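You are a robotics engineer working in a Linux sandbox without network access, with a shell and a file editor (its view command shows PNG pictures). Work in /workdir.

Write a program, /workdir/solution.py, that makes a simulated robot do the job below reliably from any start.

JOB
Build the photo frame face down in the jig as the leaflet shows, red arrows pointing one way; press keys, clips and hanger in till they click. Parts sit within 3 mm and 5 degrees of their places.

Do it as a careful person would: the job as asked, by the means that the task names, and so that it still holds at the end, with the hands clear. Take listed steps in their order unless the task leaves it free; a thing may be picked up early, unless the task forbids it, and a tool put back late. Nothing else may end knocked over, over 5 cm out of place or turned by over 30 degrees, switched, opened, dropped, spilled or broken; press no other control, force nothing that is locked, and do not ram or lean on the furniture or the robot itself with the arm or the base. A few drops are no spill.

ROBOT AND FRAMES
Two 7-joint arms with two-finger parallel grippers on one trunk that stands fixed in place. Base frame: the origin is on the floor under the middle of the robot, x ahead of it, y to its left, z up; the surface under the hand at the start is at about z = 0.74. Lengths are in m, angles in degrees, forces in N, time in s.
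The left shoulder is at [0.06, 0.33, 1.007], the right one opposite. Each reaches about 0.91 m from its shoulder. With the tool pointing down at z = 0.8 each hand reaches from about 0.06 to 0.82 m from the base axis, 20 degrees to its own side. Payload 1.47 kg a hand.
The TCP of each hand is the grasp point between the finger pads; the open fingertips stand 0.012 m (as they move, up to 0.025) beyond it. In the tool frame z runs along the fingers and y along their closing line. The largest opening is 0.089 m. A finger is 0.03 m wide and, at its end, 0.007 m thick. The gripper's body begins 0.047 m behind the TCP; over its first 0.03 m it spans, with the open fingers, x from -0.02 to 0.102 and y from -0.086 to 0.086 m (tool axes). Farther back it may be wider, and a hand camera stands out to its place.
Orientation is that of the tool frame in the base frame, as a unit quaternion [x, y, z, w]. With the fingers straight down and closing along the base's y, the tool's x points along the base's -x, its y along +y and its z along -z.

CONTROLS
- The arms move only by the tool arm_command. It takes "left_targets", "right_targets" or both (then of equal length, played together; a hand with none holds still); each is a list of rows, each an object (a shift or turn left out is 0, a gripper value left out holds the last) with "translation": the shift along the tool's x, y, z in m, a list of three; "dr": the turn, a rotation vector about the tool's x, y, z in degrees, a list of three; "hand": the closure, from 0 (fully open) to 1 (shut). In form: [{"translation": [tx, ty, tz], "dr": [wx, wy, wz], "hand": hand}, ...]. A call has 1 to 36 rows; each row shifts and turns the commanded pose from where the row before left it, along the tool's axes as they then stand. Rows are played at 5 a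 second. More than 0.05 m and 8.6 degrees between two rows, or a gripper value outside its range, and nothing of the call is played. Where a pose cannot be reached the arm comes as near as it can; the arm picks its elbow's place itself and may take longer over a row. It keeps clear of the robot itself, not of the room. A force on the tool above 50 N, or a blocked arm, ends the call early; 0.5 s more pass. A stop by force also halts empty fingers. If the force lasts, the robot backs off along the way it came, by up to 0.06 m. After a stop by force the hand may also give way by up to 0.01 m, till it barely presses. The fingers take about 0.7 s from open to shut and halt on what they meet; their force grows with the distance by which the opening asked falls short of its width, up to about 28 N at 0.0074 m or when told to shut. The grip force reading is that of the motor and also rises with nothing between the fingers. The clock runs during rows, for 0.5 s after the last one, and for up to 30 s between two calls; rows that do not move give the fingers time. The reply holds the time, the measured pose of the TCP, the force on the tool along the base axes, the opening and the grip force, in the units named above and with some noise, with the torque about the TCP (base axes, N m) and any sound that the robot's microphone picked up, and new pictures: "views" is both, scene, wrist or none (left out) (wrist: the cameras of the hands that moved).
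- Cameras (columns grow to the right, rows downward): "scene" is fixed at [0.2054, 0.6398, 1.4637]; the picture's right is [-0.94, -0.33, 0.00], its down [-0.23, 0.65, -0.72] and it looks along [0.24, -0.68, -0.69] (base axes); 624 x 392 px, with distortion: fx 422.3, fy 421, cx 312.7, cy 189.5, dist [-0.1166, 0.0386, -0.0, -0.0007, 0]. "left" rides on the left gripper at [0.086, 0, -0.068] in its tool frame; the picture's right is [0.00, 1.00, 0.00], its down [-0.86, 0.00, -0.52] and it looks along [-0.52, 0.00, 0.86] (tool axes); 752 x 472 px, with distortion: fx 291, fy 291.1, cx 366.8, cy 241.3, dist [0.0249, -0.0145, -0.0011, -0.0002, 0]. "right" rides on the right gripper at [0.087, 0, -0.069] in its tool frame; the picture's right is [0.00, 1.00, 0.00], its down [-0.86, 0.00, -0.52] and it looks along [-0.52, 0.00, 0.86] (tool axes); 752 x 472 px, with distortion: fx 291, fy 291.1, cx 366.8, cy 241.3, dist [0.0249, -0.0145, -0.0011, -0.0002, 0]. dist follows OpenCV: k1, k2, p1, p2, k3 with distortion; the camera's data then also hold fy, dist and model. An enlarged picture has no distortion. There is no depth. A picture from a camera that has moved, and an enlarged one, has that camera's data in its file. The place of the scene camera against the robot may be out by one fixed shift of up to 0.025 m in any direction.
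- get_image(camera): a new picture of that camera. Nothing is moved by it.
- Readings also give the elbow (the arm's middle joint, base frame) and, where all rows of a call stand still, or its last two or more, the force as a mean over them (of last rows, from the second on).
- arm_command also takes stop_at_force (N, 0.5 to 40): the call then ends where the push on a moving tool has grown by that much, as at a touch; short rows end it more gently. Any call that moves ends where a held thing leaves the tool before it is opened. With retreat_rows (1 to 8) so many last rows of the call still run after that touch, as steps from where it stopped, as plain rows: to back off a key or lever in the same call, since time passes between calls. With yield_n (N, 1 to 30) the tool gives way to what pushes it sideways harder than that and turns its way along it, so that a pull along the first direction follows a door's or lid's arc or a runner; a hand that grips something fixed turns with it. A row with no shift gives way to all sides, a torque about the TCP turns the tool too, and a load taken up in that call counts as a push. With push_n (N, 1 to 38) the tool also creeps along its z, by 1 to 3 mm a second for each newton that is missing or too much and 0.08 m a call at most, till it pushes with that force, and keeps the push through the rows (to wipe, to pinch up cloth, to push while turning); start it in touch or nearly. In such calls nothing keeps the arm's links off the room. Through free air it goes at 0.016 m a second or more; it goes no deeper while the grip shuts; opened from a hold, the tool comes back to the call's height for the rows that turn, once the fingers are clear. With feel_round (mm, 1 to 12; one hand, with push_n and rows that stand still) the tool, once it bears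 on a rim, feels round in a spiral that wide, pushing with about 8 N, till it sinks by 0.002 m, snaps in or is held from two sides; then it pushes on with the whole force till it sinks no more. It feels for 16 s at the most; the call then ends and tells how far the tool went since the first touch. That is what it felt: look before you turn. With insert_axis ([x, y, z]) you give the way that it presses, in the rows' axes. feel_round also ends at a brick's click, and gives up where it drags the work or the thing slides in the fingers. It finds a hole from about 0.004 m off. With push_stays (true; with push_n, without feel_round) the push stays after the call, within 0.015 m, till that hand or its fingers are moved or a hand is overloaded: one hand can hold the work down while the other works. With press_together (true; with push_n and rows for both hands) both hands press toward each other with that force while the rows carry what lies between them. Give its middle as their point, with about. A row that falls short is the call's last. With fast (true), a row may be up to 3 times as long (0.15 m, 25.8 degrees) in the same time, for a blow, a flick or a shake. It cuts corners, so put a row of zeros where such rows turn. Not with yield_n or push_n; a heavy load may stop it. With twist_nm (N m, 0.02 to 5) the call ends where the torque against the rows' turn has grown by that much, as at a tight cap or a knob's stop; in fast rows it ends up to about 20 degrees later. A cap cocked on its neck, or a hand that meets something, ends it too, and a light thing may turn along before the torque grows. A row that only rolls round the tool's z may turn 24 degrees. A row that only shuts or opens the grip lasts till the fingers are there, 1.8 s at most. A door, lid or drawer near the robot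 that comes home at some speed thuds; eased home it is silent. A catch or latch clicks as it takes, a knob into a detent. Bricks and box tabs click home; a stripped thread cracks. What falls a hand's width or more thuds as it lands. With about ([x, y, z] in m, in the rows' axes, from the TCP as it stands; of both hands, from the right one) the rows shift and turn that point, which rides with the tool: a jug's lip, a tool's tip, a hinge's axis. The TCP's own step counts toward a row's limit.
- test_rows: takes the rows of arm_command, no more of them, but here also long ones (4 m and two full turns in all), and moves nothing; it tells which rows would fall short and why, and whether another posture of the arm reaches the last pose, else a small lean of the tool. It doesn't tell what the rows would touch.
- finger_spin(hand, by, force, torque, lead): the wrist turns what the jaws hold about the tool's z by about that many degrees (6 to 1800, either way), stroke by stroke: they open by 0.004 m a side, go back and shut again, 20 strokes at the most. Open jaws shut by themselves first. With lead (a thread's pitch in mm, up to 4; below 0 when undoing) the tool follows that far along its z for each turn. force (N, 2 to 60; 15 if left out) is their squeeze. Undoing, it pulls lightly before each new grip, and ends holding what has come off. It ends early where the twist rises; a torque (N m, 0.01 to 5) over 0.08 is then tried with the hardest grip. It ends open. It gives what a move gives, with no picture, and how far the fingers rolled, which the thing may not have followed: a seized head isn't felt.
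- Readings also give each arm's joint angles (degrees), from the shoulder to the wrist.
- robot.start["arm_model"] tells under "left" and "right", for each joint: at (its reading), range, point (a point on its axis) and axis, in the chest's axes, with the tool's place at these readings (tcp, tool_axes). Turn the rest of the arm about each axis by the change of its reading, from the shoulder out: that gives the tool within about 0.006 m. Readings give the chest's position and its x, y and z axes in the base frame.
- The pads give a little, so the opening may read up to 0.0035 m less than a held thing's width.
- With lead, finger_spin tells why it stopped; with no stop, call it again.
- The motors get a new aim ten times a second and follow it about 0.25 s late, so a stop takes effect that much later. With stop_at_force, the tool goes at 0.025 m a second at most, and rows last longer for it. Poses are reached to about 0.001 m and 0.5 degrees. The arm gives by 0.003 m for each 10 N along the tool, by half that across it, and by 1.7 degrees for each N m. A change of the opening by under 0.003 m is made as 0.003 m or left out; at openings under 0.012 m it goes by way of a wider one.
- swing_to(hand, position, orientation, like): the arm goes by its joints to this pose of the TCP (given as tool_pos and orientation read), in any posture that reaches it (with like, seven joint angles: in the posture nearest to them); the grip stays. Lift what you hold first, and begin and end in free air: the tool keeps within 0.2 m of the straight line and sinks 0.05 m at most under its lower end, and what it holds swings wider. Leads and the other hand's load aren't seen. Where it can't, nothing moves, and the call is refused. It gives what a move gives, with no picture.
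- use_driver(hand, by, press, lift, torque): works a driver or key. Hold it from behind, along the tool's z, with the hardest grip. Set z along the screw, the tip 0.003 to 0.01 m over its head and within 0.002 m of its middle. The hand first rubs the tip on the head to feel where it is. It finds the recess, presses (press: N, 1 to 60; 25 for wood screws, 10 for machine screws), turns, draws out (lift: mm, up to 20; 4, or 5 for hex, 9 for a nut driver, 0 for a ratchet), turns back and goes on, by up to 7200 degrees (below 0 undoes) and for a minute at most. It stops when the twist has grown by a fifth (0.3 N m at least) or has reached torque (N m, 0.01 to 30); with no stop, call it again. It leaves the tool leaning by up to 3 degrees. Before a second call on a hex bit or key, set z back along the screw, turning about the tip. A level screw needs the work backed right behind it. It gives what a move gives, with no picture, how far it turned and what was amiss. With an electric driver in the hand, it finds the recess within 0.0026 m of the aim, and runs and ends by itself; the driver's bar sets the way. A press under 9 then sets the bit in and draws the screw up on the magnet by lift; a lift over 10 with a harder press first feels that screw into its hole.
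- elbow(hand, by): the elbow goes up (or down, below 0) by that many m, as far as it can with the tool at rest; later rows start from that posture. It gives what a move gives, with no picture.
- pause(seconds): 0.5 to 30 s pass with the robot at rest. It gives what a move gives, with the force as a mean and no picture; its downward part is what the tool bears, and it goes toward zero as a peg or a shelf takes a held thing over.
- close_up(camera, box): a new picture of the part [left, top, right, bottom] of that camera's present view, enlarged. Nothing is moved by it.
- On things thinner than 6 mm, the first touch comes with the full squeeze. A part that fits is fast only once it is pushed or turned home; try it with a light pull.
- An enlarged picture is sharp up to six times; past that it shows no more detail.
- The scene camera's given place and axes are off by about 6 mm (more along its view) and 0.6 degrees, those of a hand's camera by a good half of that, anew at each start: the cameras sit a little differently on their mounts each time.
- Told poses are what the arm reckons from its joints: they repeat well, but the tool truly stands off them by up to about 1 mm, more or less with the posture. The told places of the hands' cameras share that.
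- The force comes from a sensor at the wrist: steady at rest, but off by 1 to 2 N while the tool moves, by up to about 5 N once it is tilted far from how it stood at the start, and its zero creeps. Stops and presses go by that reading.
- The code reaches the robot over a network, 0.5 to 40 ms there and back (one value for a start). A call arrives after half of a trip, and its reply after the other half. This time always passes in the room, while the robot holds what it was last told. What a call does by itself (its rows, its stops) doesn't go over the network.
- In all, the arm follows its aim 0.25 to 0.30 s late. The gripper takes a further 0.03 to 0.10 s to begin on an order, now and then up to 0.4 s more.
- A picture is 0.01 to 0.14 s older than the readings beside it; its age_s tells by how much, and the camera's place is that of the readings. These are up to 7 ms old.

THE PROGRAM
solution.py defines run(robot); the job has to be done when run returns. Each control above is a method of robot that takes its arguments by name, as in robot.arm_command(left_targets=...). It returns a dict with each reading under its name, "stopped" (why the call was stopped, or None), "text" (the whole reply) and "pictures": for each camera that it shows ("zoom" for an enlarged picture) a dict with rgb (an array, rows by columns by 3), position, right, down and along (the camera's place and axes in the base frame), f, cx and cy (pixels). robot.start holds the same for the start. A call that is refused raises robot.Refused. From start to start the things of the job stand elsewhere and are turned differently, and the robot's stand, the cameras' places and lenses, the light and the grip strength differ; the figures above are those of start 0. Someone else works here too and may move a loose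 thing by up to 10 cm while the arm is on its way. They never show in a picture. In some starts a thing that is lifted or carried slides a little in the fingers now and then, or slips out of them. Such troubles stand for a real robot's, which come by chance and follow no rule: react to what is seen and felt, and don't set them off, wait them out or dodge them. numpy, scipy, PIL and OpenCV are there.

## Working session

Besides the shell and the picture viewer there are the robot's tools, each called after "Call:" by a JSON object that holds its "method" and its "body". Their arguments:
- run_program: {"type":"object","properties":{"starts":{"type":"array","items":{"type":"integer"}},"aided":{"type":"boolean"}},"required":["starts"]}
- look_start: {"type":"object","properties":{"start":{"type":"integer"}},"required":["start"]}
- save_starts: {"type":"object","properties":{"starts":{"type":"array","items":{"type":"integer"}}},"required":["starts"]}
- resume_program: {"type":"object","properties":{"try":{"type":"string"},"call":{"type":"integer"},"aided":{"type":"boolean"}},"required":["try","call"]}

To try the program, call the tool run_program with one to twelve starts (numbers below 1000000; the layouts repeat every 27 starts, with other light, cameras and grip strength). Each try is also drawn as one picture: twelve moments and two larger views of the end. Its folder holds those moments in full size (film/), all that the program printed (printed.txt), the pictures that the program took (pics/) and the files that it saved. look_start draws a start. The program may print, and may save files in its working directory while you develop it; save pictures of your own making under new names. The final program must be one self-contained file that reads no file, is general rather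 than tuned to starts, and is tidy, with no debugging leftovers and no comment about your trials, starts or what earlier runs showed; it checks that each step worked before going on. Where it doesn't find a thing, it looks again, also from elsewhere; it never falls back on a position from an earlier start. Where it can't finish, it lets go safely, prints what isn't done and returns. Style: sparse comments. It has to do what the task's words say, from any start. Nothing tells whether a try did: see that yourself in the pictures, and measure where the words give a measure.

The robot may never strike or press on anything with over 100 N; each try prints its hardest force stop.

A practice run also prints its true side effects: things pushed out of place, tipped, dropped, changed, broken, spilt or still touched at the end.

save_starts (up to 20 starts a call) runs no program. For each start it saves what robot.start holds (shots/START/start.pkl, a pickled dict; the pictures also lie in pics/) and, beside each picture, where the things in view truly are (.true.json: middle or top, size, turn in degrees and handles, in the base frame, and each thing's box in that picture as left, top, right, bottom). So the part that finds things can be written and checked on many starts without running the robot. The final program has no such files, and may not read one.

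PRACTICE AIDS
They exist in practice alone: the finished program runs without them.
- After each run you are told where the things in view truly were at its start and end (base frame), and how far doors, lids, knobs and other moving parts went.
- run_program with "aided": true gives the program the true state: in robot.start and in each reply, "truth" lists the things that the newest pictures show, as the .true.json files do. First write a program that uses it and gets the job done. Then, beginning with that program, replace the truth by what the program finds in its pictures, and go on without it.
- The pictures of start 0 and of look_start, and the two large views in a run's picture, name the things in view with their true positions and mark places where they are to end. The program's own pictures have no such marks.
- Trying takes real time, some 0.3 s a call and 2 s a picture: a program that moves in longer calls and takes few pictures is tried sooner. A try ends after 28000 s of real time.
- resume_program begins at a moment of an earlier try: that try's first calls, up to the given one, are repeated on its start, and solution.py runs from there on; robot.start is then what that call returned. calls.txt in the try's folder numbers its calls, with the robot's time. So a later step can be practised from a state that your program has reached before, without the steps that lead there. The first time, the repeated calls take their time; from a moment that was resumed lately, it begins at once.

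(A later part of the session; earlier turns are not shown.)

```bash
cd /workdir && cat src/f_find.py
```

```text
# ---------------------------------------------------------------- finding things in pictures

def warmth(rgb):
    r, _, b = np.moveaxis(rgb + 4, -1, 0)
    return ramp((r - b) / (r + b), 0.02, 0.1)


def paleness(rgb):
    return ramp(rgb.min(-1), 130, 170)


def dullness(rgb):
    """Low on the dark, colourless plastic of keys and clips."""
    return np.log(np.ptp(rgb, axis=-1) + 0.3 * rgb.max(-1) + 4)


def yellowness(rgb):
    r, g, b = np.moveaxis(rgb, -1, 0)
    return (np.minimum(r, g) - b - 0.6 * np.abs(r - 1.15 * g)) / (g + 25)


def edge_field(image, scale):
    """Strength (0 to 1) times the doubled-angle direction of the picture's edges."""
    image = np.atleast_3d(image)
    gx, gy = [np.atleast_3d(cv2.Sobel(image, cv2.CV_32F, i, 1 - i)) / 4 for i in (1, 0)]
    field = np.dstack([np.sum(gx * gx - gy * gy, 2), np.sum(2 * gx * gy, 2)])
    return field / (norm(field) + scale ** 2)[..., None]


def colour_edges(rgb):
    return edge_field(rgb, 0.05 * norm(rgb) + 5)


def shrunk(image, times, blur=0.7):
    return cv2.GaussianBlur(cv2.resize(image, None, fx=1 / times, fy=1 / times, interpolation=cv2.INTER_AREA), (0, 0), blur)


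def flat_search(view, z, outline, yaws, colour, count, cell):
    """Likeliest poses at the height z of a flat shape with the given outline (mm)."""
    corners = np.array(list(itertools.product(*[(0, n) for n in view.rgb.shape[1::-1]])))
    middle = view.on_level(np.array(view.rgb.shape[1::-1]) / 2, z)[:2]
    seen = np.clip(view.on_level(corners, z)[:, :2], middle - 0.42, middle + 0.42)
    radius = int(norm(outline).max() * MM / cell) + 4
    low = seen.min(0) - radius * cell
    size = 2 * (np.ptp(seen, axis=0) / cell + 2 * radius).astype(int)
    X, Y = np.meshgrid(*[low[i] + (np.arange(size[i]) - 0.5) * cell / 2 for i in (0, 1)])
    uv = view.project(np.dstack([X, Y, np.full_like(X, z)]))
    rgb = sample(view.smooth, uv)
    region = 0.1 * (colour(rgb) - 0.7) if colour else np.zeros(X.shape)
    scene = shrunk((np.dstack([colour_edges(rgb), region]) * view.shows(uv)[..., None]).astype(np.float32), 2)
    best, best_yaw = -np.inf, 0
    for yaw in yaws:
        shape = np.zeros((4 * radius + 2,) * 2, np.float32)
        corners = outline @ turn(EZ, yaw)[:2, :2].T * 2 * MM / cell + 2 * radius + 0.5
        cv2.fillPoly(shape, [np.round(corners * 8).astype(np.int32)], 1, shift=3)
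        shape = cv2.GaussianBlur(shape, (0, 0), 0.7)
        pattern = shrunk(np.dstack([edge_field(shape, 0.3), shape]), 2)
        score = cv2.matchTemplate(scene, pattern, cv2.TM_CCORR) / np.sum(pattern[..., :2] ** 2)
        best, best_yaw = np.maximum(best, score), np.where(score > best, yaw, best_yaw)
    found = []
    for _ in range(count):
        row, column = np.unravel_index(best.argmax(), best.shape)
        place = low + (np.array([column, row]) + radius) * cell
        found.append(pose(turn(EZ, best_yaw[row, column]), [*place, z]))
        covered = outline @ found[-1][:2, :2].T * MM / cell + [column, row]
        cv2.fillPoly(best, [np.round(covered).astype(np.int32)], -1)
    return found


def shows_arrow(view, P, radius):
    """Is there a red mark within radius of the point P?"""
    steps = np.linspace(-1, 1, 21) * (radius + 0.012)
    offsets = np.stack(np.meshgrid(steps, steps, 0), -1).reshape(-1, 3)
    r, g, _ = (sample(view.smooth, view.project(P + offsets)) + 8).T
    return (r / g)[norm(offsets) < radius].max() > max(1.6, 1.25 * np.median(r / g))


def share_in_view(model, view, T):
    return len(visible_outline(model, view, T)[0]) / max(len(model.outline(view, T)[0]), 1)


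def fit_flat(kind, views, T):
    """Pose and support of a rail or sheet whose top the first view shows about at T; it may lie tilted."""
    top = apply(T, EZ * kind.size[2])
    ray = (top - views[0].eye) / (top - views[0].eye)[2]
    reaches = [max(2, r * views[0].pixels_per_mm(top)) for r in (5, 4, 3, 2, 1.2, 0.6, 0.6)]
    best = (T, 0)
    for roll, dz in itertools.product((0, 22, -22), (0, -0.009, 0.009)) if len(views) > 1 else [(0, 0)]:
        start = shifted(turned(T, turn(T[:3, 0], roll), top), ray * dz)
        best = best_of([best, fit(kind.model, views, start, (5, 5, 6, 10, 8, 3), reaches, frame=T, slack=0.4)])
        if best[1] > 0.93:
            break
    return best


def flat_poses(views, kinds, mat):
    """Rails or sheets that the views may show, as (score, kind, pose), the likeliest first."""
    found = []
    for kind in kinds:
        colour = {GLASS: None, PHOTO: paleness}.get(kind, warmth)
        for z in (-0.002,) if kind in RAILS else (0.025, 0):
            for T in flat_search(views[0], mat + z + kind.size[2], kind.rim, range(0, 360 if kind in RAILS else 180, 3),
                                 colour, 5 if kind in RAILS else 3, 0.003):
                T, score = fit_flat(kind, views, raised(T, -kind.size[2]))
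                found.append((score * min(1, 0.12 + share_in_view(kind.model, views[0], T)), kind, T))
    return sorted(found, key=lambda f: -f[0])


def leaflet_foot(view, J):
    """Where, behind the jig at J, the leaflet's pale lower edge stands on the table."""
    x, y, yaw = [a.ravel() for a in np.meshgrid(np.arange(160, 320, 2.5), np.arange(-150, 151, 10), np.arange(-20, 21))]
    s, a = np.linspace(-210, 210, 29), np.radians(yaw)
    line = np.stack([x[:, None] - np.outer(np.sin(a), s), y[:, None] + np.outer(np.cos(a), s), np.full((len(x), len(s)), -7)], -1)
    table, paper = [np.log(sample(view.smooth[..., 0], view.project(apply(J, (line + EX * d) * MM))) + 10) for d in (-3, 3)]
    score = np.clip(paper - table, -0.5, 0.5).mean(1)
    best = score > score.max() - 0.003
    foot = J @ at(x[best].mean(), y[best].mean(), -7, yaw[best].mean())
    ends = view.project(apply(foot, np.outer([1, -1], EY * 0.22)))
    return foot if score.max() > 0.25 and ((ends > 0) & (ends < view.rgb.shape[1::-1])).all() else None


def spots(view, z, shade):
    """Small patches that stand out as a dark or a brass part would: (score, pixel) of each."""
    scale = 1 / view.pixels_per_mm(view.on_level(np.array(view.rgb.shape[1::-1]) / 2, z))
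    rgb = cv2.resize(view.smooth, None, fx=scale, fy=scale, interpolation=cv2.INTER_AREA)
    sign, length = (-dullness(rgb), 41) if shade == "dark" else (2 * np.maximum(yellowness(rgb), 0.1), 65)
    sign = cv2.morphologyEx(cv2.medianBlur(sign, 3), cv2.MORPH_OPEN, disc(2 if shade == "dark" else 1))
    ground = cv2.morphologyEx(sign, cv2.MORPH_OPEN, disc(11))
    for a in np.radians(np.arange(0, 180, 15)):
        line, end = np.zeros((length, length), np.uint8), np.round(np.array([np.cos(a), np.sin(a)]) * (length // 2))
        cv2.line(line, *[tuple((length // 2 + s * end).astype(int).tolist()) for s in (1, -1)], 1)
        ground = np.maximum(ground, cv2.morphologyEx(sign, cv2.MORPH_OPEN, line | line[::-1, ::-1]))
    score = cv2.GaussianBlur(np.minimum(sign - ground, 0.6), (0, 0), 3.5 if shade == "dark" else 5)
    found = []
    for row, column in np.argwhere((score == cv2.dilate(score, disc(9))) & (score > 0.07)):
        uv = (np.array([column, row]) + 0.5) / scale - 0.5
        patch = rgb[max(row - 3, 0):row + 4, max(column - 3, 0):column + 4]
        if shade == "dark":
            likeness = np.mean(ramp(-np.ptp(patch, axis=2) / (patch.max(2) + 40), -0.24, -0.12) * ramp(-patch.max(2), -190, -140))
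        else:
            likeness = ramp(np.percentile(yellowness(patch), 70), 0.2, 0.45)
        if view.shows(uv):
            found.append((float(score[row, column] * likeness), uv))
    return found


def attitudes(kind, resting):
    """Rotations to try: those in which the part rests on a level top, or all of them."""
    if resting:
        downs = {KEY: [-EZ, EX, EY], CLIP: [-EZ, EZ, (0.96, 0.08, 0.28), (-0.96, 0.08, 0.28)], HANGER: [-EZ, EZ, EY]}[kind]
    else:
        k = np.arange(90) + 0.5
        downs = np.array([turn(EZ, 137.5 * i) @ [np.sqrt(1 - z * z), 0, z] for i, z in zip(k, 1 - k / 45)])
        downs = downs[{KEY: (downs[:, 0] > -0.1) & (downs[:, 1] > -0.1), CLIP: np.abs(downs[:, 1]) < 0.9,
                       HANGER: (downs[:, 1] > -0.1) & (np.abs(downs[:, 0]) < 0.6)}[kind]]
    return [turn(EZ, yaw) @ axes(np.cross(down, (0.6, 0.7, 0.2)), -unit(down)).T
            for down in downs for yaw in range(0, 360, 8 if kind is HANGER else 15)]


class Sighting:
    """Several close views of one place, in which a small part's pose is searched."""
    HALF, PER_MM, FINE = 24, 1.5, 5

    def __init__(self, views, P, shade):
        self.views, self.P = views, P
        self.radius = int((17 if shade == "dark" else 26) * self.PER_MM)
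        steps = np.arange(-10, 10.1, 0.8) * MM
        self.offsets = np.stack(np.meshgrid(steps, steps, steps), -1).reshape(-1, 3)
        self.scenes, self.cells, self.scales = [], [], []
        n = 2 * (self.radius + self.HALF) + 1
        line = (np.arange(n * self.FINE) + 0.5) / self.FINE - n / 2
        for view in views:
            scale, centre = self.PER_MM / view.pixels_per_mm(P), view.project(P)
            uv = centre + np.dstack(np.meshgrid(line, line)) / scale
            rgb = sample(view.smooth, uv)
            if shade == "dark":
                region = ramp(-np.ptp(rgb, axis=2) / (rgb.max(2) + 30), -0.19, -0.1) * ramp(-rgb.max(2), -190, -140)
            else:
                region = np.maximum(ramp(yellowness(rgb), 0.15, 0.35), 0.7 * ramp(rgb[..., :2].min(2), 235, 250))
            scene = np.dstack([3 * colour_edges(rgb), 0.25 * (region - 0.6)]) * view.shows(uv)[..., None]
            cell = np.clip(np.round((view.project(P + self.offsets) - centre) * scale), -self.HALF, self.HALF) + self.HALF
            self.scenes.append(shrunk(scene.astype(np.float32), self.FINE))
            self.cells.append((cell @ [1, 2 * self.HALF + 1]).astype(int))
            self.scales.append(scale)

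    def match(self, kind, R):
        T, total = pose(R, self.P - R @ kind.middle), 0
        for view, scene, cells, scale in zip(self.views, self.scenes, self.cells, self.scales):
            shape, centre = np.zeros((4 * self.radius + 2,) * 2, np.float32), view.project(self.P)
            for P in kind.solid.placed(T):
                uv = (view.project(P) - centre) * 2 * scale + 2 * self.radius + 0.5
                cv2.fillConvexPoly(shape, cv2.convexHull(np.round(uv * 8).astype(np.int32)), 1, shift=3)
            shape = shrunk(shape, 2, 0.3)
            total = total + cv2.matchTemplate(scene, np.dstack([edge_field(shape, 0.5), shape]), cv2.TM_CCORR).ravel()[cells]
        return total.max(), shifted(T, self.offsets[total.argmax()])

    def best(self, kind, resting):
        matches = sorted((self.match(kind, R) for R in attitudes(kind, resting)), key=lambda m: -m[0])
        tried, best = [], (None, 0)
        for _, T in matches:
            if any(angle(T @ twin, other) < 20 for twin in kind.twins for other in tried):
                continue
            tried.append(T)
            per_mm = self.views[0].pixels_per_mm(self.P)
            reaches = [max(2, r * per_mm) for r in (1.8, 1.3, 0.9, 0.6, 0.35, 0.2)]
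            T, score = fit(kind.model, self.views, T, (3, 3, 3, 15, 15, 15), reaches, within=0.15 * per_mm)
            shown = 1 - np.mean([view.blockers.hide(view.eye, apply(T, kind.solid.points)) for view in self.views])
            best = best_of([best, (T, score * ramp(shown, 0.3, 0.6))])
            if best[1] > 0.92 or len(tried) == (5 if resting else 10):
                break
        return best
```

```bash
cd /workdir && cat src/i_build.py
```

```text
# ---------------------------------------------------------------- building the frame

ENTRY = {KEY: 0.012, CLIP: 0.007, HANGER: 0.003}
SUNK = {KEY: 0.0035, CLIP: 0.0038, HANGER: 0.00085}
PINCH_DEPTH = 0.011
RIM = 0.03


def on_edge(P, side, lean, gap):
    """The tool's pose, its camera toward the heading side, with the fingertips' lower edge at the point P."""
    return pose(downward(side) @ turn(EY, lean), P) @ pose(None, [HALF_FINGER * np.sign(lean), 0, -fingertip(gap)])


class Pinch:
    """Fingers pitched down over and under a sheet's edge, which lies toward -inward in the sheet's frame."""

    def __init__(self, kind, inward, along, pitch, flip):
        self.inward, self.pitch, self.flip, self.thickness = inward, pitch, flip, kind.size[2]
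        self.hinge = np.cross(EZ, inward)
        self.length, self.width = abs(inward @ kind.size), abs(self.hinge @ kind.size)
        self.edge = -inward * self.length / 2 + self.hinge * along
        a = np.radians(pitch)
        self.opening = 0.002 + (self.thickness + 0.002 + PINCH_DEPTH * np.sin(a)) / np.cos(a)
        self.open = self.tool(pitch, self.opening, 0.002)
        self.shut = self.tool(0, self.thickness, 0)

    def tool(self, pitch, gap, play):
        R = turn(self.hinge, pitch)
        ahead, up = R @ self.inward, R @ EZ
        return pose(axes(self.flip * up, ahead), self.edge + up * (gap / 2 - play) - ahead * (fingertip(gap) - PINCH_DEPTH))

    def propped(self, S, pitch):
        """The sheet at S, with the held edge raised about the far one."""
        return S @ shifted(turned(np.eye(4), turn(self.hinge, pitch), self.inward * self.length / 2), -self.inward * 0.002)

    def entering(self, S, rim, sense):
        """The propped sheet's way into the rebate: it starts turned, so that its corners clear the sides."""
        end, inward = self.propped(S, self.pitch), S[:3, :3] @ self.inward
        pivot = apply(end, self.inward * self.length / 2) - inward * (rim - S[2, 3]) / 2 / np.tan(np.radians(self.pitch))
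        return [shifted(turned(end, expm(EZ * a), pivot), -inward * (self.width / 2 * abs(np.sin(a)) + 0.003))
                for a in np.linspace(sense * np.arccos(1 - 0.0065 / self.width), 0, 12)] + [end]

    def lowering(self, S, G, rim):
        """Tool poses and openings that let the held edge down on the lower pad, till that is just over rim."""
        a, start = np.radians(self.pitch), self.propped(S, self.pitch)
        edge, along = apply(inv(G), self.edge), self.hinge @ G[:3, :3]
        depth = fingertip(self.thickness) - edge[2] + edge[0] * along[2] / along[0]
        last = np.degrees(np.arcsin((rim + 0.001 - S[2, 3] + depth * np.sin(a) + 0.007 * np.cos(a)) / self.length))
        poses, gaps = [], []
        for pitch in np.linspace(self.pitch, last, 24):
            bend = np.radians(self.pitch - pitch)
            gaps.append(depth * np.tan(bend) + self.thickness / np.cos(bend) + 0.004)
            way = apply(self.propped(S, pitch), self.edge) - apply(start, self.edge) + start[:3, 2] * (gaps[-1] - self.thickness) / 2
            poses.append(backed(shifted(start @ G, way), fingertip(gaps[-1]) - fingertip(self.thickness)))
        return poses, gaps


class Builder(Hands):
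    """pending, once a part has been let go at its place, is what is left to do to get it home."""

    def __init__(self, robot):
        super().__init__(robot)
        self.last_seen = self.pending = None
        self.stocked, self.unpressed = False, {}

    def jig_in(self, views, marks, J, P):
        """The jig's pose, about J, as the marks round the point P show it in the views; and their support."""
        about, model = pose(J[:3, :3], P), Wire(marks.segments - apply(inv(J), P))
        sigma = (1, 1, 0.9, 0.05, 0.05, 0.8 if marks is BACK_MARKS else 0.3)
        fits = [refit(model, views, T, sigma, P, widest=1.4) for T in around(about, 0.0016)]
        seen, score = max(fits, key=lambda f: f[1] - 10 * norm(f[0][:3, 3] - P))
        return seen @ inv(about) @ J, score

    def sight_jig(self, arm, T, P, gap=None, marks=FRAME_EDGES, height=0.03, span=0.06):
        """Hover over the pose T and give the jig's pose as seen round the point P, both in the jig's frame."""
        T, P = self.J @ T, apply(self.J, [*P[:2], RIM])
        views = self.two_views(arm, arm.aloft(T, EZ, gap or arm.gap, height), [T], gap, P, span)
        for view in views:
            view.blockers = view.blockers.only("own", "held", *[n for n, (k, _) in self.home.items() if marks is JIG_EDGES or k is CLIP])
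        J, score = self.jig_in(views, marks, self.J, P)
        if arm.held is not None:
            self.look_in_hand(arm)
        if score < 0.5:
            self.located = False
            raise Failed("the work in the jig does not look as it should")
        return J

    def sight_place(self, arm, place, *how):
        """The tool's pose that puts the held part in its place, as this hand's camera sees both."""
        J = self.sight_jig(arm, place @ inv(arm.in_hand), place[:3, 3], None, *how)
        return J @ place @ inv(arm.in_hand)

    # ---- rails

    def put_rail(self, arm, place):
        """Come down a little outside the mitres of the neighbours, then between the jig's corners."""
        T = self.sight_place(arm, place, JIG_EDGES, 0.04, 0.4)
        outward = (self.J @ place)[:3, 1]
        above = shifted(T, EZ * 0.024 + outward * 0.002)
        arm.follow([above], step=0.012)
        arm.settle(above)
        for way in (-EZ * 0.011, -EZ * 0.002 - outward * 0.0021, -EZ * 0.016):
            if arm.touch(way, 5):
                break
        for radius in (0.0012, 0.0018, 0.0024):
            if 0.002 < arm.T[2, 3] - T[2, 3] < 0.022:
                arm.ease()
                arm.wiggle(radius)
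                arm.touch(raised(T, -0.005)[:3, 3] - arm.aim[:3, 3], 6)
        arm.ease()
        arm.check_hold()
        seated = arm.T[2, 3] - T[2, 3] < 0.0025
        if seated:
            self.pending = lambda: True
            self.let_go(arm)
        else:
            arm.withdraw(EZ * 0.02)
        self.rise(arm)
        return seated

    # ---- keys, clips and hanger

    def dab(self, arm, T, depth):
        """Come down on the pose T till something is met, at most depth under it; gives the sideways drift."""
        above = raised(T, 0.003)
        arm.follow([raised(arm.aim, max(above[2, 3] - arm.aim[2, 3], 0)), above], step=0.01)
        arm.settle(above, 0.0003)
        start = arm.T
        arm.touch(-EZ * (0.003 + depth), 4, 0.0007)
        arm.check_hold()
        return (arm.T - start)[:2, 3]

    def peck(self, arm, T, entry):
        """Set the part down again and again, each time where its hole most likely is; tells whether it went in."""
        spots = np.array(list(itertools.product(np.arange(-15, 16) * 0.0002, repeat=2)))
        odds, drift, mouth = (1 + (norm(spots) / 0.001) ** 2) ** -2, np.zeros(2), raised(T, entry)

        def caught(at_spots):
            return np.exp(-(cdist(spots, at_spots) / 0.0009) ** 4)

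        def sunk():
            return mouth[2, 3] - arm.T[2, 3] > SUNK[arm.held]
        if arm.held is HANGER:
            drift = self.dab(arm, shifted(mouth, -self.J[:3, 0] * 0.005), 0.005) / 2
            mouth[2, 3] = arm.T[2, 3]
        for _ in range(8):
            spot = spots[np.argmax(odds @ caught(spots))]
            drift = (drift + self.dab(arm, shifted(mouth, [*spot - drift, 0]), entry + 0.005)) / 2
            odds *= 1 - 0.8 * caught([(arm.T - mouth)[:2, 3]])[:, 0]
            if not sunk():
                arm.wiggle(0.0014, 1.5)
                arm.touch(-EZ * (entry + 0.005), 4, 0.0007)
            if sunk():
                return True
        return False

    def put_small(self, arm, place):
        kind, clicks = arm.held, arm.clicks
        T = self.sight_place(arm, place, BACK_MARKS if kind is HANGER else FRAME_EDGES, ENTRY[kind] + 0.02)
        if self.peck(arm, T, ENTRY[kind]):
            if kind is KEY:
                arm.push(8, 4)
                arm.push(1, 5)
                self.pending = functools.partial(self.feel_key, place, clicks)
            elif arm.push_home(clicks):
                self.pending = lambda: True
        if self.pending:
            self.let_go(arm)
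        else:
            arm.withdraw(EZ * 0.016)
        self.rise(arm)
        return bool(self.pending)

    def touch_poses(self, points, gap=0.0, sides=None):
        """An arm, and its poses, all turned alike, that set its fingertips on the points (in the jig's frame)."""
        for lean, arm in itertools.product((0, 8, 16, 24), self.arms_for(apply(self.J, points[0]))):
            places = apply(self.jig_by[arm], points)
            outward = heading(places[0] - arm.shoulder)
            for side in sorted(sides or [outward], key=lambda a: abs(wrap(a - outward))):
                poses = [on_edge(P, side, lean, gap) for P in places]
                if arm.posture_for([raised(T, dz) for T in poses for dz in (0.04, -0.01)]) is not None:
                    self.use(arm)
                    return arm, poses
        raise NoWay("no arm reaches a place on the frame")

    def feel_down(self, arm, T, gap=0.0):
        arm.travel(arm.aloft(T, EZ, gap), [T], gap)
        arm.follow([raised(T, 0.012)], gap, still=2)
        arm.settle(raised(T, 0.012), 0.0007)
        arm.touch(-EZ * 0.025, 2, 0.0008)

    def feel_heights(self, points, gap=0.0, sides=None):
        """How much higher than expected the work stands at each further point, measured from the first."""
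        arm, poses = self.touch_poses(points, gap, sides)
        heights = []
        for T in poses:
            self.feel_down(arm, T, gap)
            arm.push(3, 4)
            heights.append(arm.T[2, 3] - T[2, 3])
            arm.withdraw(EZ * 0.012)
            self.rise(arm)
        return np.array(heights[1:]) - heights[0]

    def feel_key(self, place, clicks):
        """A key's ends look alike. The right way up it rests on its catch; the wrong way up it sinks flush."""
        top = np.array([*place[:2, 3], RIM])
        proud, = self.feel_heights([top - EX * 0.034 * np.sign(top[0]), top])
        if self.active.clicks > clicks:
            return True
        if proud < 0.0005:
            return self.draw_key(place)
        self.unpressed[name_of(place)] = place
        return True

    def press_key(self, place):
        clicks = self.active.clicks
        arm, (T,) = self.touch_poses([[*place[:2, 3], RIM]])
        for _ in range(2):
            if arm.clicks == clicks:
                self.feel_down(arm, T)
                if arm.push_home(clicks):
                    del self.unpressed[name_of(place)]
                arm.withdraw(EZ * 0.016)
                self.rise(arm)
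        if arm.clicks == clicks:
            del self.unpressed[name_of(place)], self.home[name_of(place)]
            self.pending = functools.partial(self.draw_key, place)
            raise Failed("the key does not click")

    def draw_key(self, place):
        """One hand raises the short rail and the key on it; the other takes the key by the half that then stands out."""
        drawer = self.arms[int(place[1, 3] < 0)]
        holder, out, lift = drawer.other, place[:3, 0] * np.sign(place[1, 0]) * drawer.side, 0.008
        middle = np.array([place[0, 3], 0.02 * holder.side, RIM - 0.0068])
        hold = on_edge(middle, 90 * holder.side, -32, 0.03)
        for lean in (-0.1, -4, -8):
            draw = on_edge(np.array([*place[:2, 3], RIM + 0.0012]) + out * 0.033, heading(out), lean, KEY.size[1])
            if drawer.posture_for([self.J @ draw, raised(self.J @ draw, 0.04)]) is not None:
                break
        lift -= 0.00025 * lean
        self.use(holder)
        self.close_in(holder, self.sight_jig(holder, hold, middle, 0.036, span=0.12) @ hold)
        self.shut_on(holder, SHORT_RAIL, 0.03)
        self.J, down = self.jig_by[drawer], holder.aim
        J = self.sight_jig(drawer, draw, place[:3, 3], 0.016)
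        try:
            holder.touch(EZ * lift, 12, 0.0005)
            self.close_in(drawer, J @ draw)
            self.last_seen, self.pending = apply(J, place[:3, 3]), None
            self.shut_on(drawer, KEY, KEY.size[1])
            self.pending = functools.partial(self.draw_key, place)
        finally:
            holder.touch(raised(down, -0.003)[:3, 3] - holder.aim[:3, 3], 10, 0.0005)
        drawer.held, drawer.in_hand = KEY, inv(draw) @ raised(place, lift)
        drawer.follow([raised(drawer.aim, 0.007)], step=0.001)
        drawer.check_hold()
        self.pending = None
        self.rise(drawer)
        holder.ease()
        self.let_go(holder)
        self.rise(holder)
        self.set_down(drawer)
        part = self.inspect_small(self.last_seen, KEY.shade)
        if part is not None and not part.tumbled:
            part.T = min((part.T @ twin for twin in KEY.twins), key=lambda T: T[2, 2])
            part.twins = [twin for twin in KEY.twins if twin[2, 2] > 0]
        raise Failed("the key was the wrong way up")

    # ---- glass, photo and back

    def plan_pinch(self, part, place):
        """The arm, the pinch, the place (for the glass maybe turned round) and the tool's way with the sheet."""
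        kind, others, options = part.kind, self.room.without(part), []
        for inward, flip, along in itertools.product((EX, -EX, EY, -EY), (1, -1), (0, 0.018, -0.018)):
            for pitch in (40, 48, 56, 62):
                pinch = Pinch(kind, inward, along, pitch, flip)
                T = part.T @ pinch.open
                room = min(hand_room(others, backed(T, d), pinch.opening) for d in (0, 0.01, 0.02))
                for arm, twin in itertools.product(self.arms, kind.twins) if room > 0.0012 else ():
                    averted = max(0, arm.side * (twin[:3, :3] @ inward)[1])
                    cost = arm.reluctance(T) + 0.03 * pitch + 10 * abs(along) + 0.6 * averted - 200 * min(room, 0.003)
                    options.append((cost, arm, pinch, place @ twin))
                if room > 0.003:
                    break
        best = (np.inf,)
        for cost, arm, pinch, goal in sorted(options, key=lambda option: option[0]):
            T = part.T @ pinch.open
            lowering, gaps = pinch.lowering(self.J @ goal, pinch.shut, self.J[2, 3] + RIM)
            if cost > best[0] or hand_room(others, lowering[-1], gaps[-1]) < 0:
                continue
            try:
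                there = [arm.aloft(T, -T[:3, 2], pinch.opening, 0.05), T, raised(T, pinch.length)]
            except NoWay:
                continue
            here = [raised(lowering[0], 0.04), lowering[0], lowering[-1]]
            postures = [arm.posture_for(there), arm.posture_for(here[::-1])]
            if all(q is not None and arm.links_clear(q) for q in postures):
                way = there + sweep(there[-1], here[0])[1:-1] + here
                in_one = arm.posture_for(way) is not None
                cost += sum(map(arm.strain, postures)) + (0 if in_one else 0.7)
                best = min(best, (cost, arm, pinch, goal, way if in_one else there), key=lambda option: option[0])
        if len(best) == 1:
            raise Failed(f"no way to take the {kind.name}")
        return best[1:]

    def take_sheet(self, arm, part, pinch, way):
        kind = part.kind
        self.use(arm)
        self.forget(part)
        self.last_seen = part.centre
        views = self.two_views(arm, way[0], way[1:], pinch.opening, apply(part.T, pinch.edge), 0.25)
        seen, score = refit(kind.model, views, part.T, (1.5, 1.5, 0.7, 0.3, 0.3, 0.6), part.centre)
        if score < 0.6:
            raise Failed(f"the {kind.name} is not where it was")
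        self.close_in(arm, seen @ pinch.open)
        arm.set_gap(0, 4)
        arm.held, arm.in_hand = kind, inv(pinch.shut)
        arm.check_hold()
        arm.follow([arm.aloft(arm.aim, EZ, pinch.thickness)], step=0.006)
        arm.check_hold()

    def watch_sheet(self, arm):
        """Let the other hand's camera measure how the held sheet hangs; gives the jig's pose to go with that."""
        kind, watcher = arm.held, arm.other
        J = self.jig_by[watcher]
        expected = J @ inv(self.J) @ arm.T @ arm.in_hand
        views = self.close_views(expected[:3, 3] - EZ * 0.03, 0.27, 0.32, 2, watcher, expected[:3, 2])
        self.park(watcher)
        arm.check_hold()
        if not views:
            return self.J

        def fits(starts):
            return [refit(kind.model, views, T, (4, 4, 1.5, 1, 1, 4), T[:3, 3], T, 5) for T in starts]
        found = fits(turned(expected, turn(expected[:3, 2], swing), arm.T[:3, 3]) for swing in (0, 8, -8))
        if max(score for _, score in found) < 0.8:
            facing = copy.copy(views[0])
            facing.C = inv(expected) @ facing.C
            found += fits(expected @ T for T in flat_search(facing, 0, kind.rim, range(-45, 46, 3), None, 2, 0.003))
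        seen, score = best_of(found)
        if score < 0.6:
            return self.J
        arm.in_hand = inv(arm.T) @ self.J @ inv(J) @ seen
        for view in views:
            view.blockers = view.blockers.only("own", "hand", "links").put("sheet", seen, kind.boxes)
        frame, score = self.jig_in(views, FRAME_EDGES, J, apply(J, EZ * RIM))
        return self.J @ inv(J) @ frame if score > 0.6 else self.J

    def carry_sheet(self, arm, pinch, S, rim):
        hover = arm.aloft(pinch.propped(S, pinch.pitch) @ inv(arm.in_hand), EZ, arm.gap)
        arm.travel(hover, pinch.lowering(S, pinch.shut, rim)[0][::23], step=0.025)
        arm.rest()
        arm.check_hold()

    def lay_down(self, arm, pinch, S, rim):
        """Set the far edge down, straighten it, let the held edge down, and draw the lower finger from under it."""
        G = inv(arm.in_hand)
        for sense in (1, -1, 0):
            way = [T @ G for T in pinch.entering(S, rim, sense)]
            hover = raised(way[0], arm.aim[2, 3] - way[0][2, 3])
            q = arm.rehearse(arm.q, [arm.aim, hover], arm.gap, -0.01)
            if q is not None and arm.rehearse(q, [hover] + way[::4]) is not None:
                break
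        arm.follow([hover, raised(way[0], 0.012)], step=0.012, degrees=3)
        arm.settle(raised(way[0], 0.012))
        arm.touch(-EZ * 0.014, 1.5, 0.0006)
        arm.check_hold()
        floor = max(arm.T[2, 3] - way[0][2, 3], 0)
        arm.play([raised(T, floor + (rim - S[2, 3]) / 5) for T in way[:1] * 2 + way + way[-1:]])
        arm.held = None
        arm.play(*pinch.lowering(raised(S, floor), G, rim))
        arm.follow([shifted(arm.aim, -S[:3, :3] @ pinch.inward * 0.015)], step=0.001)
        arm.follow([backed(raised(arm.aim, 0.02), 0.02)])
        self.rise(arm)

    def put_sheet(self, part, place):
        arm, pinch, place, way = self.plan_pinch(part, place)
        self.take_sheet(arm, part, pinch, way)
        rim = self.J[2, 3] + RIM
        try:
            self.carry_sheet(arm, pinch, self.J @ place, rim)
            S = self.watch_sheet(arm) @ place
        except NoWay:
            self.carry_sheet(arm, pinch, part.T, part.T[2, 3])
            self.lay_down(arm, pinch, part.T, part.T[2, 3])
            raise
        self.last_seen = S[:3, 3]
        self.lay_down(arm, pinch, S, rim)
        self.pending = functools.partial(self.seat_sheet, place[2, 3] + part.kind.size[2])

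    def seat_sheet(self, top):
        """Feel whether the sheet lies flat in the rebate, its top at that height; if not, sweep it off the rails."""
        side = self.arms_for(self.J[:3, 3])[0].side
        points = np.array([[0, 0.088, RIM], [0.025, 0.026, top], [-0.025, -0.026, top]]) * [1, side, 1]
        for attempt in range(3):
            for _, rail in RAIL_PLACES if attempt else ():
                self.sweep_rail(rail)
            proud = self.feel_heights(points, 0.06, (90, -90))
            if proud.max() < 0.0013:
                return proud.min() > -0.0013
        return False

    def sweep_rail(self, rail):
        """Draw the spread fingertips inward just above a rail, as far as the rebate."""
        outward = heading((self.J @ rail)[:, 1])
        arm, (T,) = self.touch_poses([apply(rail, [0, 0.016, 0.02])], 0.06, (outward, outward - 180))
        self.feel_down(arm, T, 0.06)
        tips = apply(inv(self.J @ rail) @ arm.T, [[x, 0, fingertip(arm.gap)] for x in (HALF_FINGER, -HALF_FINGER)])
        arm.settle(raised(arm.T, 0.0009), 0.0003)
        arm.touch(-(self.J @ rail)[:3, 1] * (tips[:, 1].min() + 0.0125), 3, 0.0008)
        self.rise(arm)

    # ---- the leaflet's steps

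    def fit_part(self, part, place):
        """One attempt to bring the part to its place."""
        kind = part.kind
        if kind in SHEETS:
            return self.put_sheet(part, place)
        arm = self.take(part, place)
        put = self.put_rail if kind in RAILS else self.put_small
        if arm is not None:
            self.last_seen = apply(self.J @ place, kind.middle)
            if not any(put(arm, place) for _ in range(2)):
                self.located = False
                raise Failed(f"the {kind.name} does not go in")

    def recover(self):
        """Get both hands empty and into free air."""
        for arm in sorted(self.arms, key=lambda a: a.held is not None):
            if arm.held is not None and arm.gap < 0.0009:
                x, y, _ = apply(arm.T @ arm.in_hand, arm.held.middle)
                self.last_seen, arm.held = self.landing(np.array([[x, y, self.J[2, 3] + z] for z in FALL])), None
            if self.air.distance(apply(arm.T, arm.outline(arm.gap))).min() < 0.005:
                if arm.held is None:
                    self.let_go(arm)
                self.rise(arm)
            if arm.held is not None:
                self.set_down(arm)

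    def take_stock(self):
        """Find the parts that the hands will first have to work among."""
        for kind, count in ((LONG_RAIL, 2), (SHORT_RAIL, 2), (GLASS, 1), (PHOTO, 1), (BACK, 1), (KEY, 4)):
            self.find(kind, count)
        self.stocked = True

    def find(self, kind, count):
        """The loose parts of a kind; looks first where one was last seen, else where the board holds them."""
        near, self.last_seen, before = self.last_seen, None, list(self.loose)
        if kind in SMALL and near is not None and self.room.only(*self.loose, *self.home).distance(near[None])[0] > 0.003:
            self.inspect_small(near, kind.shade)
        if kind in SHEETS and not self.known(kind):
            self.inspect_flat(apply(self.J @ RESTS[kind], kind.middle), (kind,), self.J @ RESTS[kind])
        self.gather(kind, count, apply(self.J, STORES[kind]) if near is None else near)
        if not self.known(kind):
            raise Hopeless(f"no {kind.name} is to be seen")
        for part in self.known(kind):
            part.tumbled |= part.centre[2] < self.J[2, 3] or (near is not None and part not in before)
        return self.known(kind)

    def misplaced(self, items):
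        """Those of the parts that a look at the frame does not find in their places."""
        P = apply(self.J, EZ * RIM)
        views = self.close_views(P, 0.21, 0.3, 2)
        if not views:
            raise Failed("the frame cannot be looked at")
        J, _ = self.jig_in(views, JIG_EDGES, self.J, P)
        wrong = []
        for name, (kind, place) in items.items():
            S = J @ place
            seen, score = refit(kind.model, views, S, (2, 2, 1, 1, 1, 3), S[:3, 3], S)
            if score < 0.6 or norm(seen[:3, 3] - S[:3, 3]) > 0.0025 or angle(seen, S) > 4.5:
                wrong.append(name)
        return wrong

    def advance(self, items):
        """Do the next thing for one step of the leaflet; tells whether the step is done."""
        self.recover()
        if not self.located:
            self.locate()
        if not self.stocked:
            self.take_stock()
        missing = [name for name in items if name not in self.home]
        if not missing:
            for place in reversed(list(self.unpressed.values())):
                self.press_key(place)
            wrong = self.misplaced(items) if items is STEPS[0] else []
            for name in wrong:
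                self.last_seen = (self.J @ self.home.pop(name)[1])[:3, 3]
                self.room.drop(name)
            return not wrong
        kind, place = items[missing[0]]
        if self.pending is None:
            parts = self.find(kind, sum(items[name][0] is kind for name in missing))
            part = min(parts, key=lambda p: (p.tries, p.tumbled, norm(p.centre - (self.J @ place)[:3, 3])))
            part.tries += 1
            self.fit_part(part, place)
        if self.pending is not None:
            is_home, self.pending = self.pending(), None
            if not is_home:
                raise Failed(f"the {kind.name} is not home")
            self.home[missing[0]], self.last_seen = (kind, place), None
            self.room.put(missing[0], self.J @ place, kind.boxes)
        return False

    def step(self, items):
        """Advance till the step is done, or a dozen attempts in a row have brought no part home."""
        attempts, most = 0, len(self.home)
        while attempts < 12:
            try:
                if self.advance(items):
                    return
            except Failed as trouble:
                print(f"Looking again: {trouble}.")
            attempts, most = (0, len(self.home)) if len(self.home) > most else (attempts + 1, most)
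        raise Hopeless("too many attempts failed")

    def build(self):
        for items in STEPS:
            self.step(items)
        for name in self.misplaced({name: item for name, item in self.home.items() if item[0] in (*RAILS, CLIP, HANGER)}):
            del self.home[name]

    def stand_clear(self):
        for action in (self.recover, *[functools.partial(self.park, arm) for arm in self.arms]):
            try:
                action()
            except Failed as trouble:
                print(f"While standing clear: {trouble}.")


def numbered(places):
    return {kind.name + (f" {i + 1}" if len(places) > 1 else ""): (kind, T) for i, (kind, T) in enumerate(places)}


STEPS = [numbered(places) for places in (RAIL_PLACES, KEY_PLACES, *[[p] for p in SHEET_PLACES], CLIP_PLACES, HANGER_PLACES)]


def name_of(place):
    return next(name for items in STEPS for name, (_, T) in items.items() if T is place)


def run(robot):
    builder = Builder(robot)
    try:
        builder.build()
    except (Failed, Hopeless) as trouble:
        print(f"Stopped: {trouble}.")
    builder.stand_clear()
    missing = [name for items in STEPS for name in items if name not in builder.home or name in builder.unpressed]
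    print("Not done: " + ", ".join(missing) + "." if missing else "The frame is built.")
```

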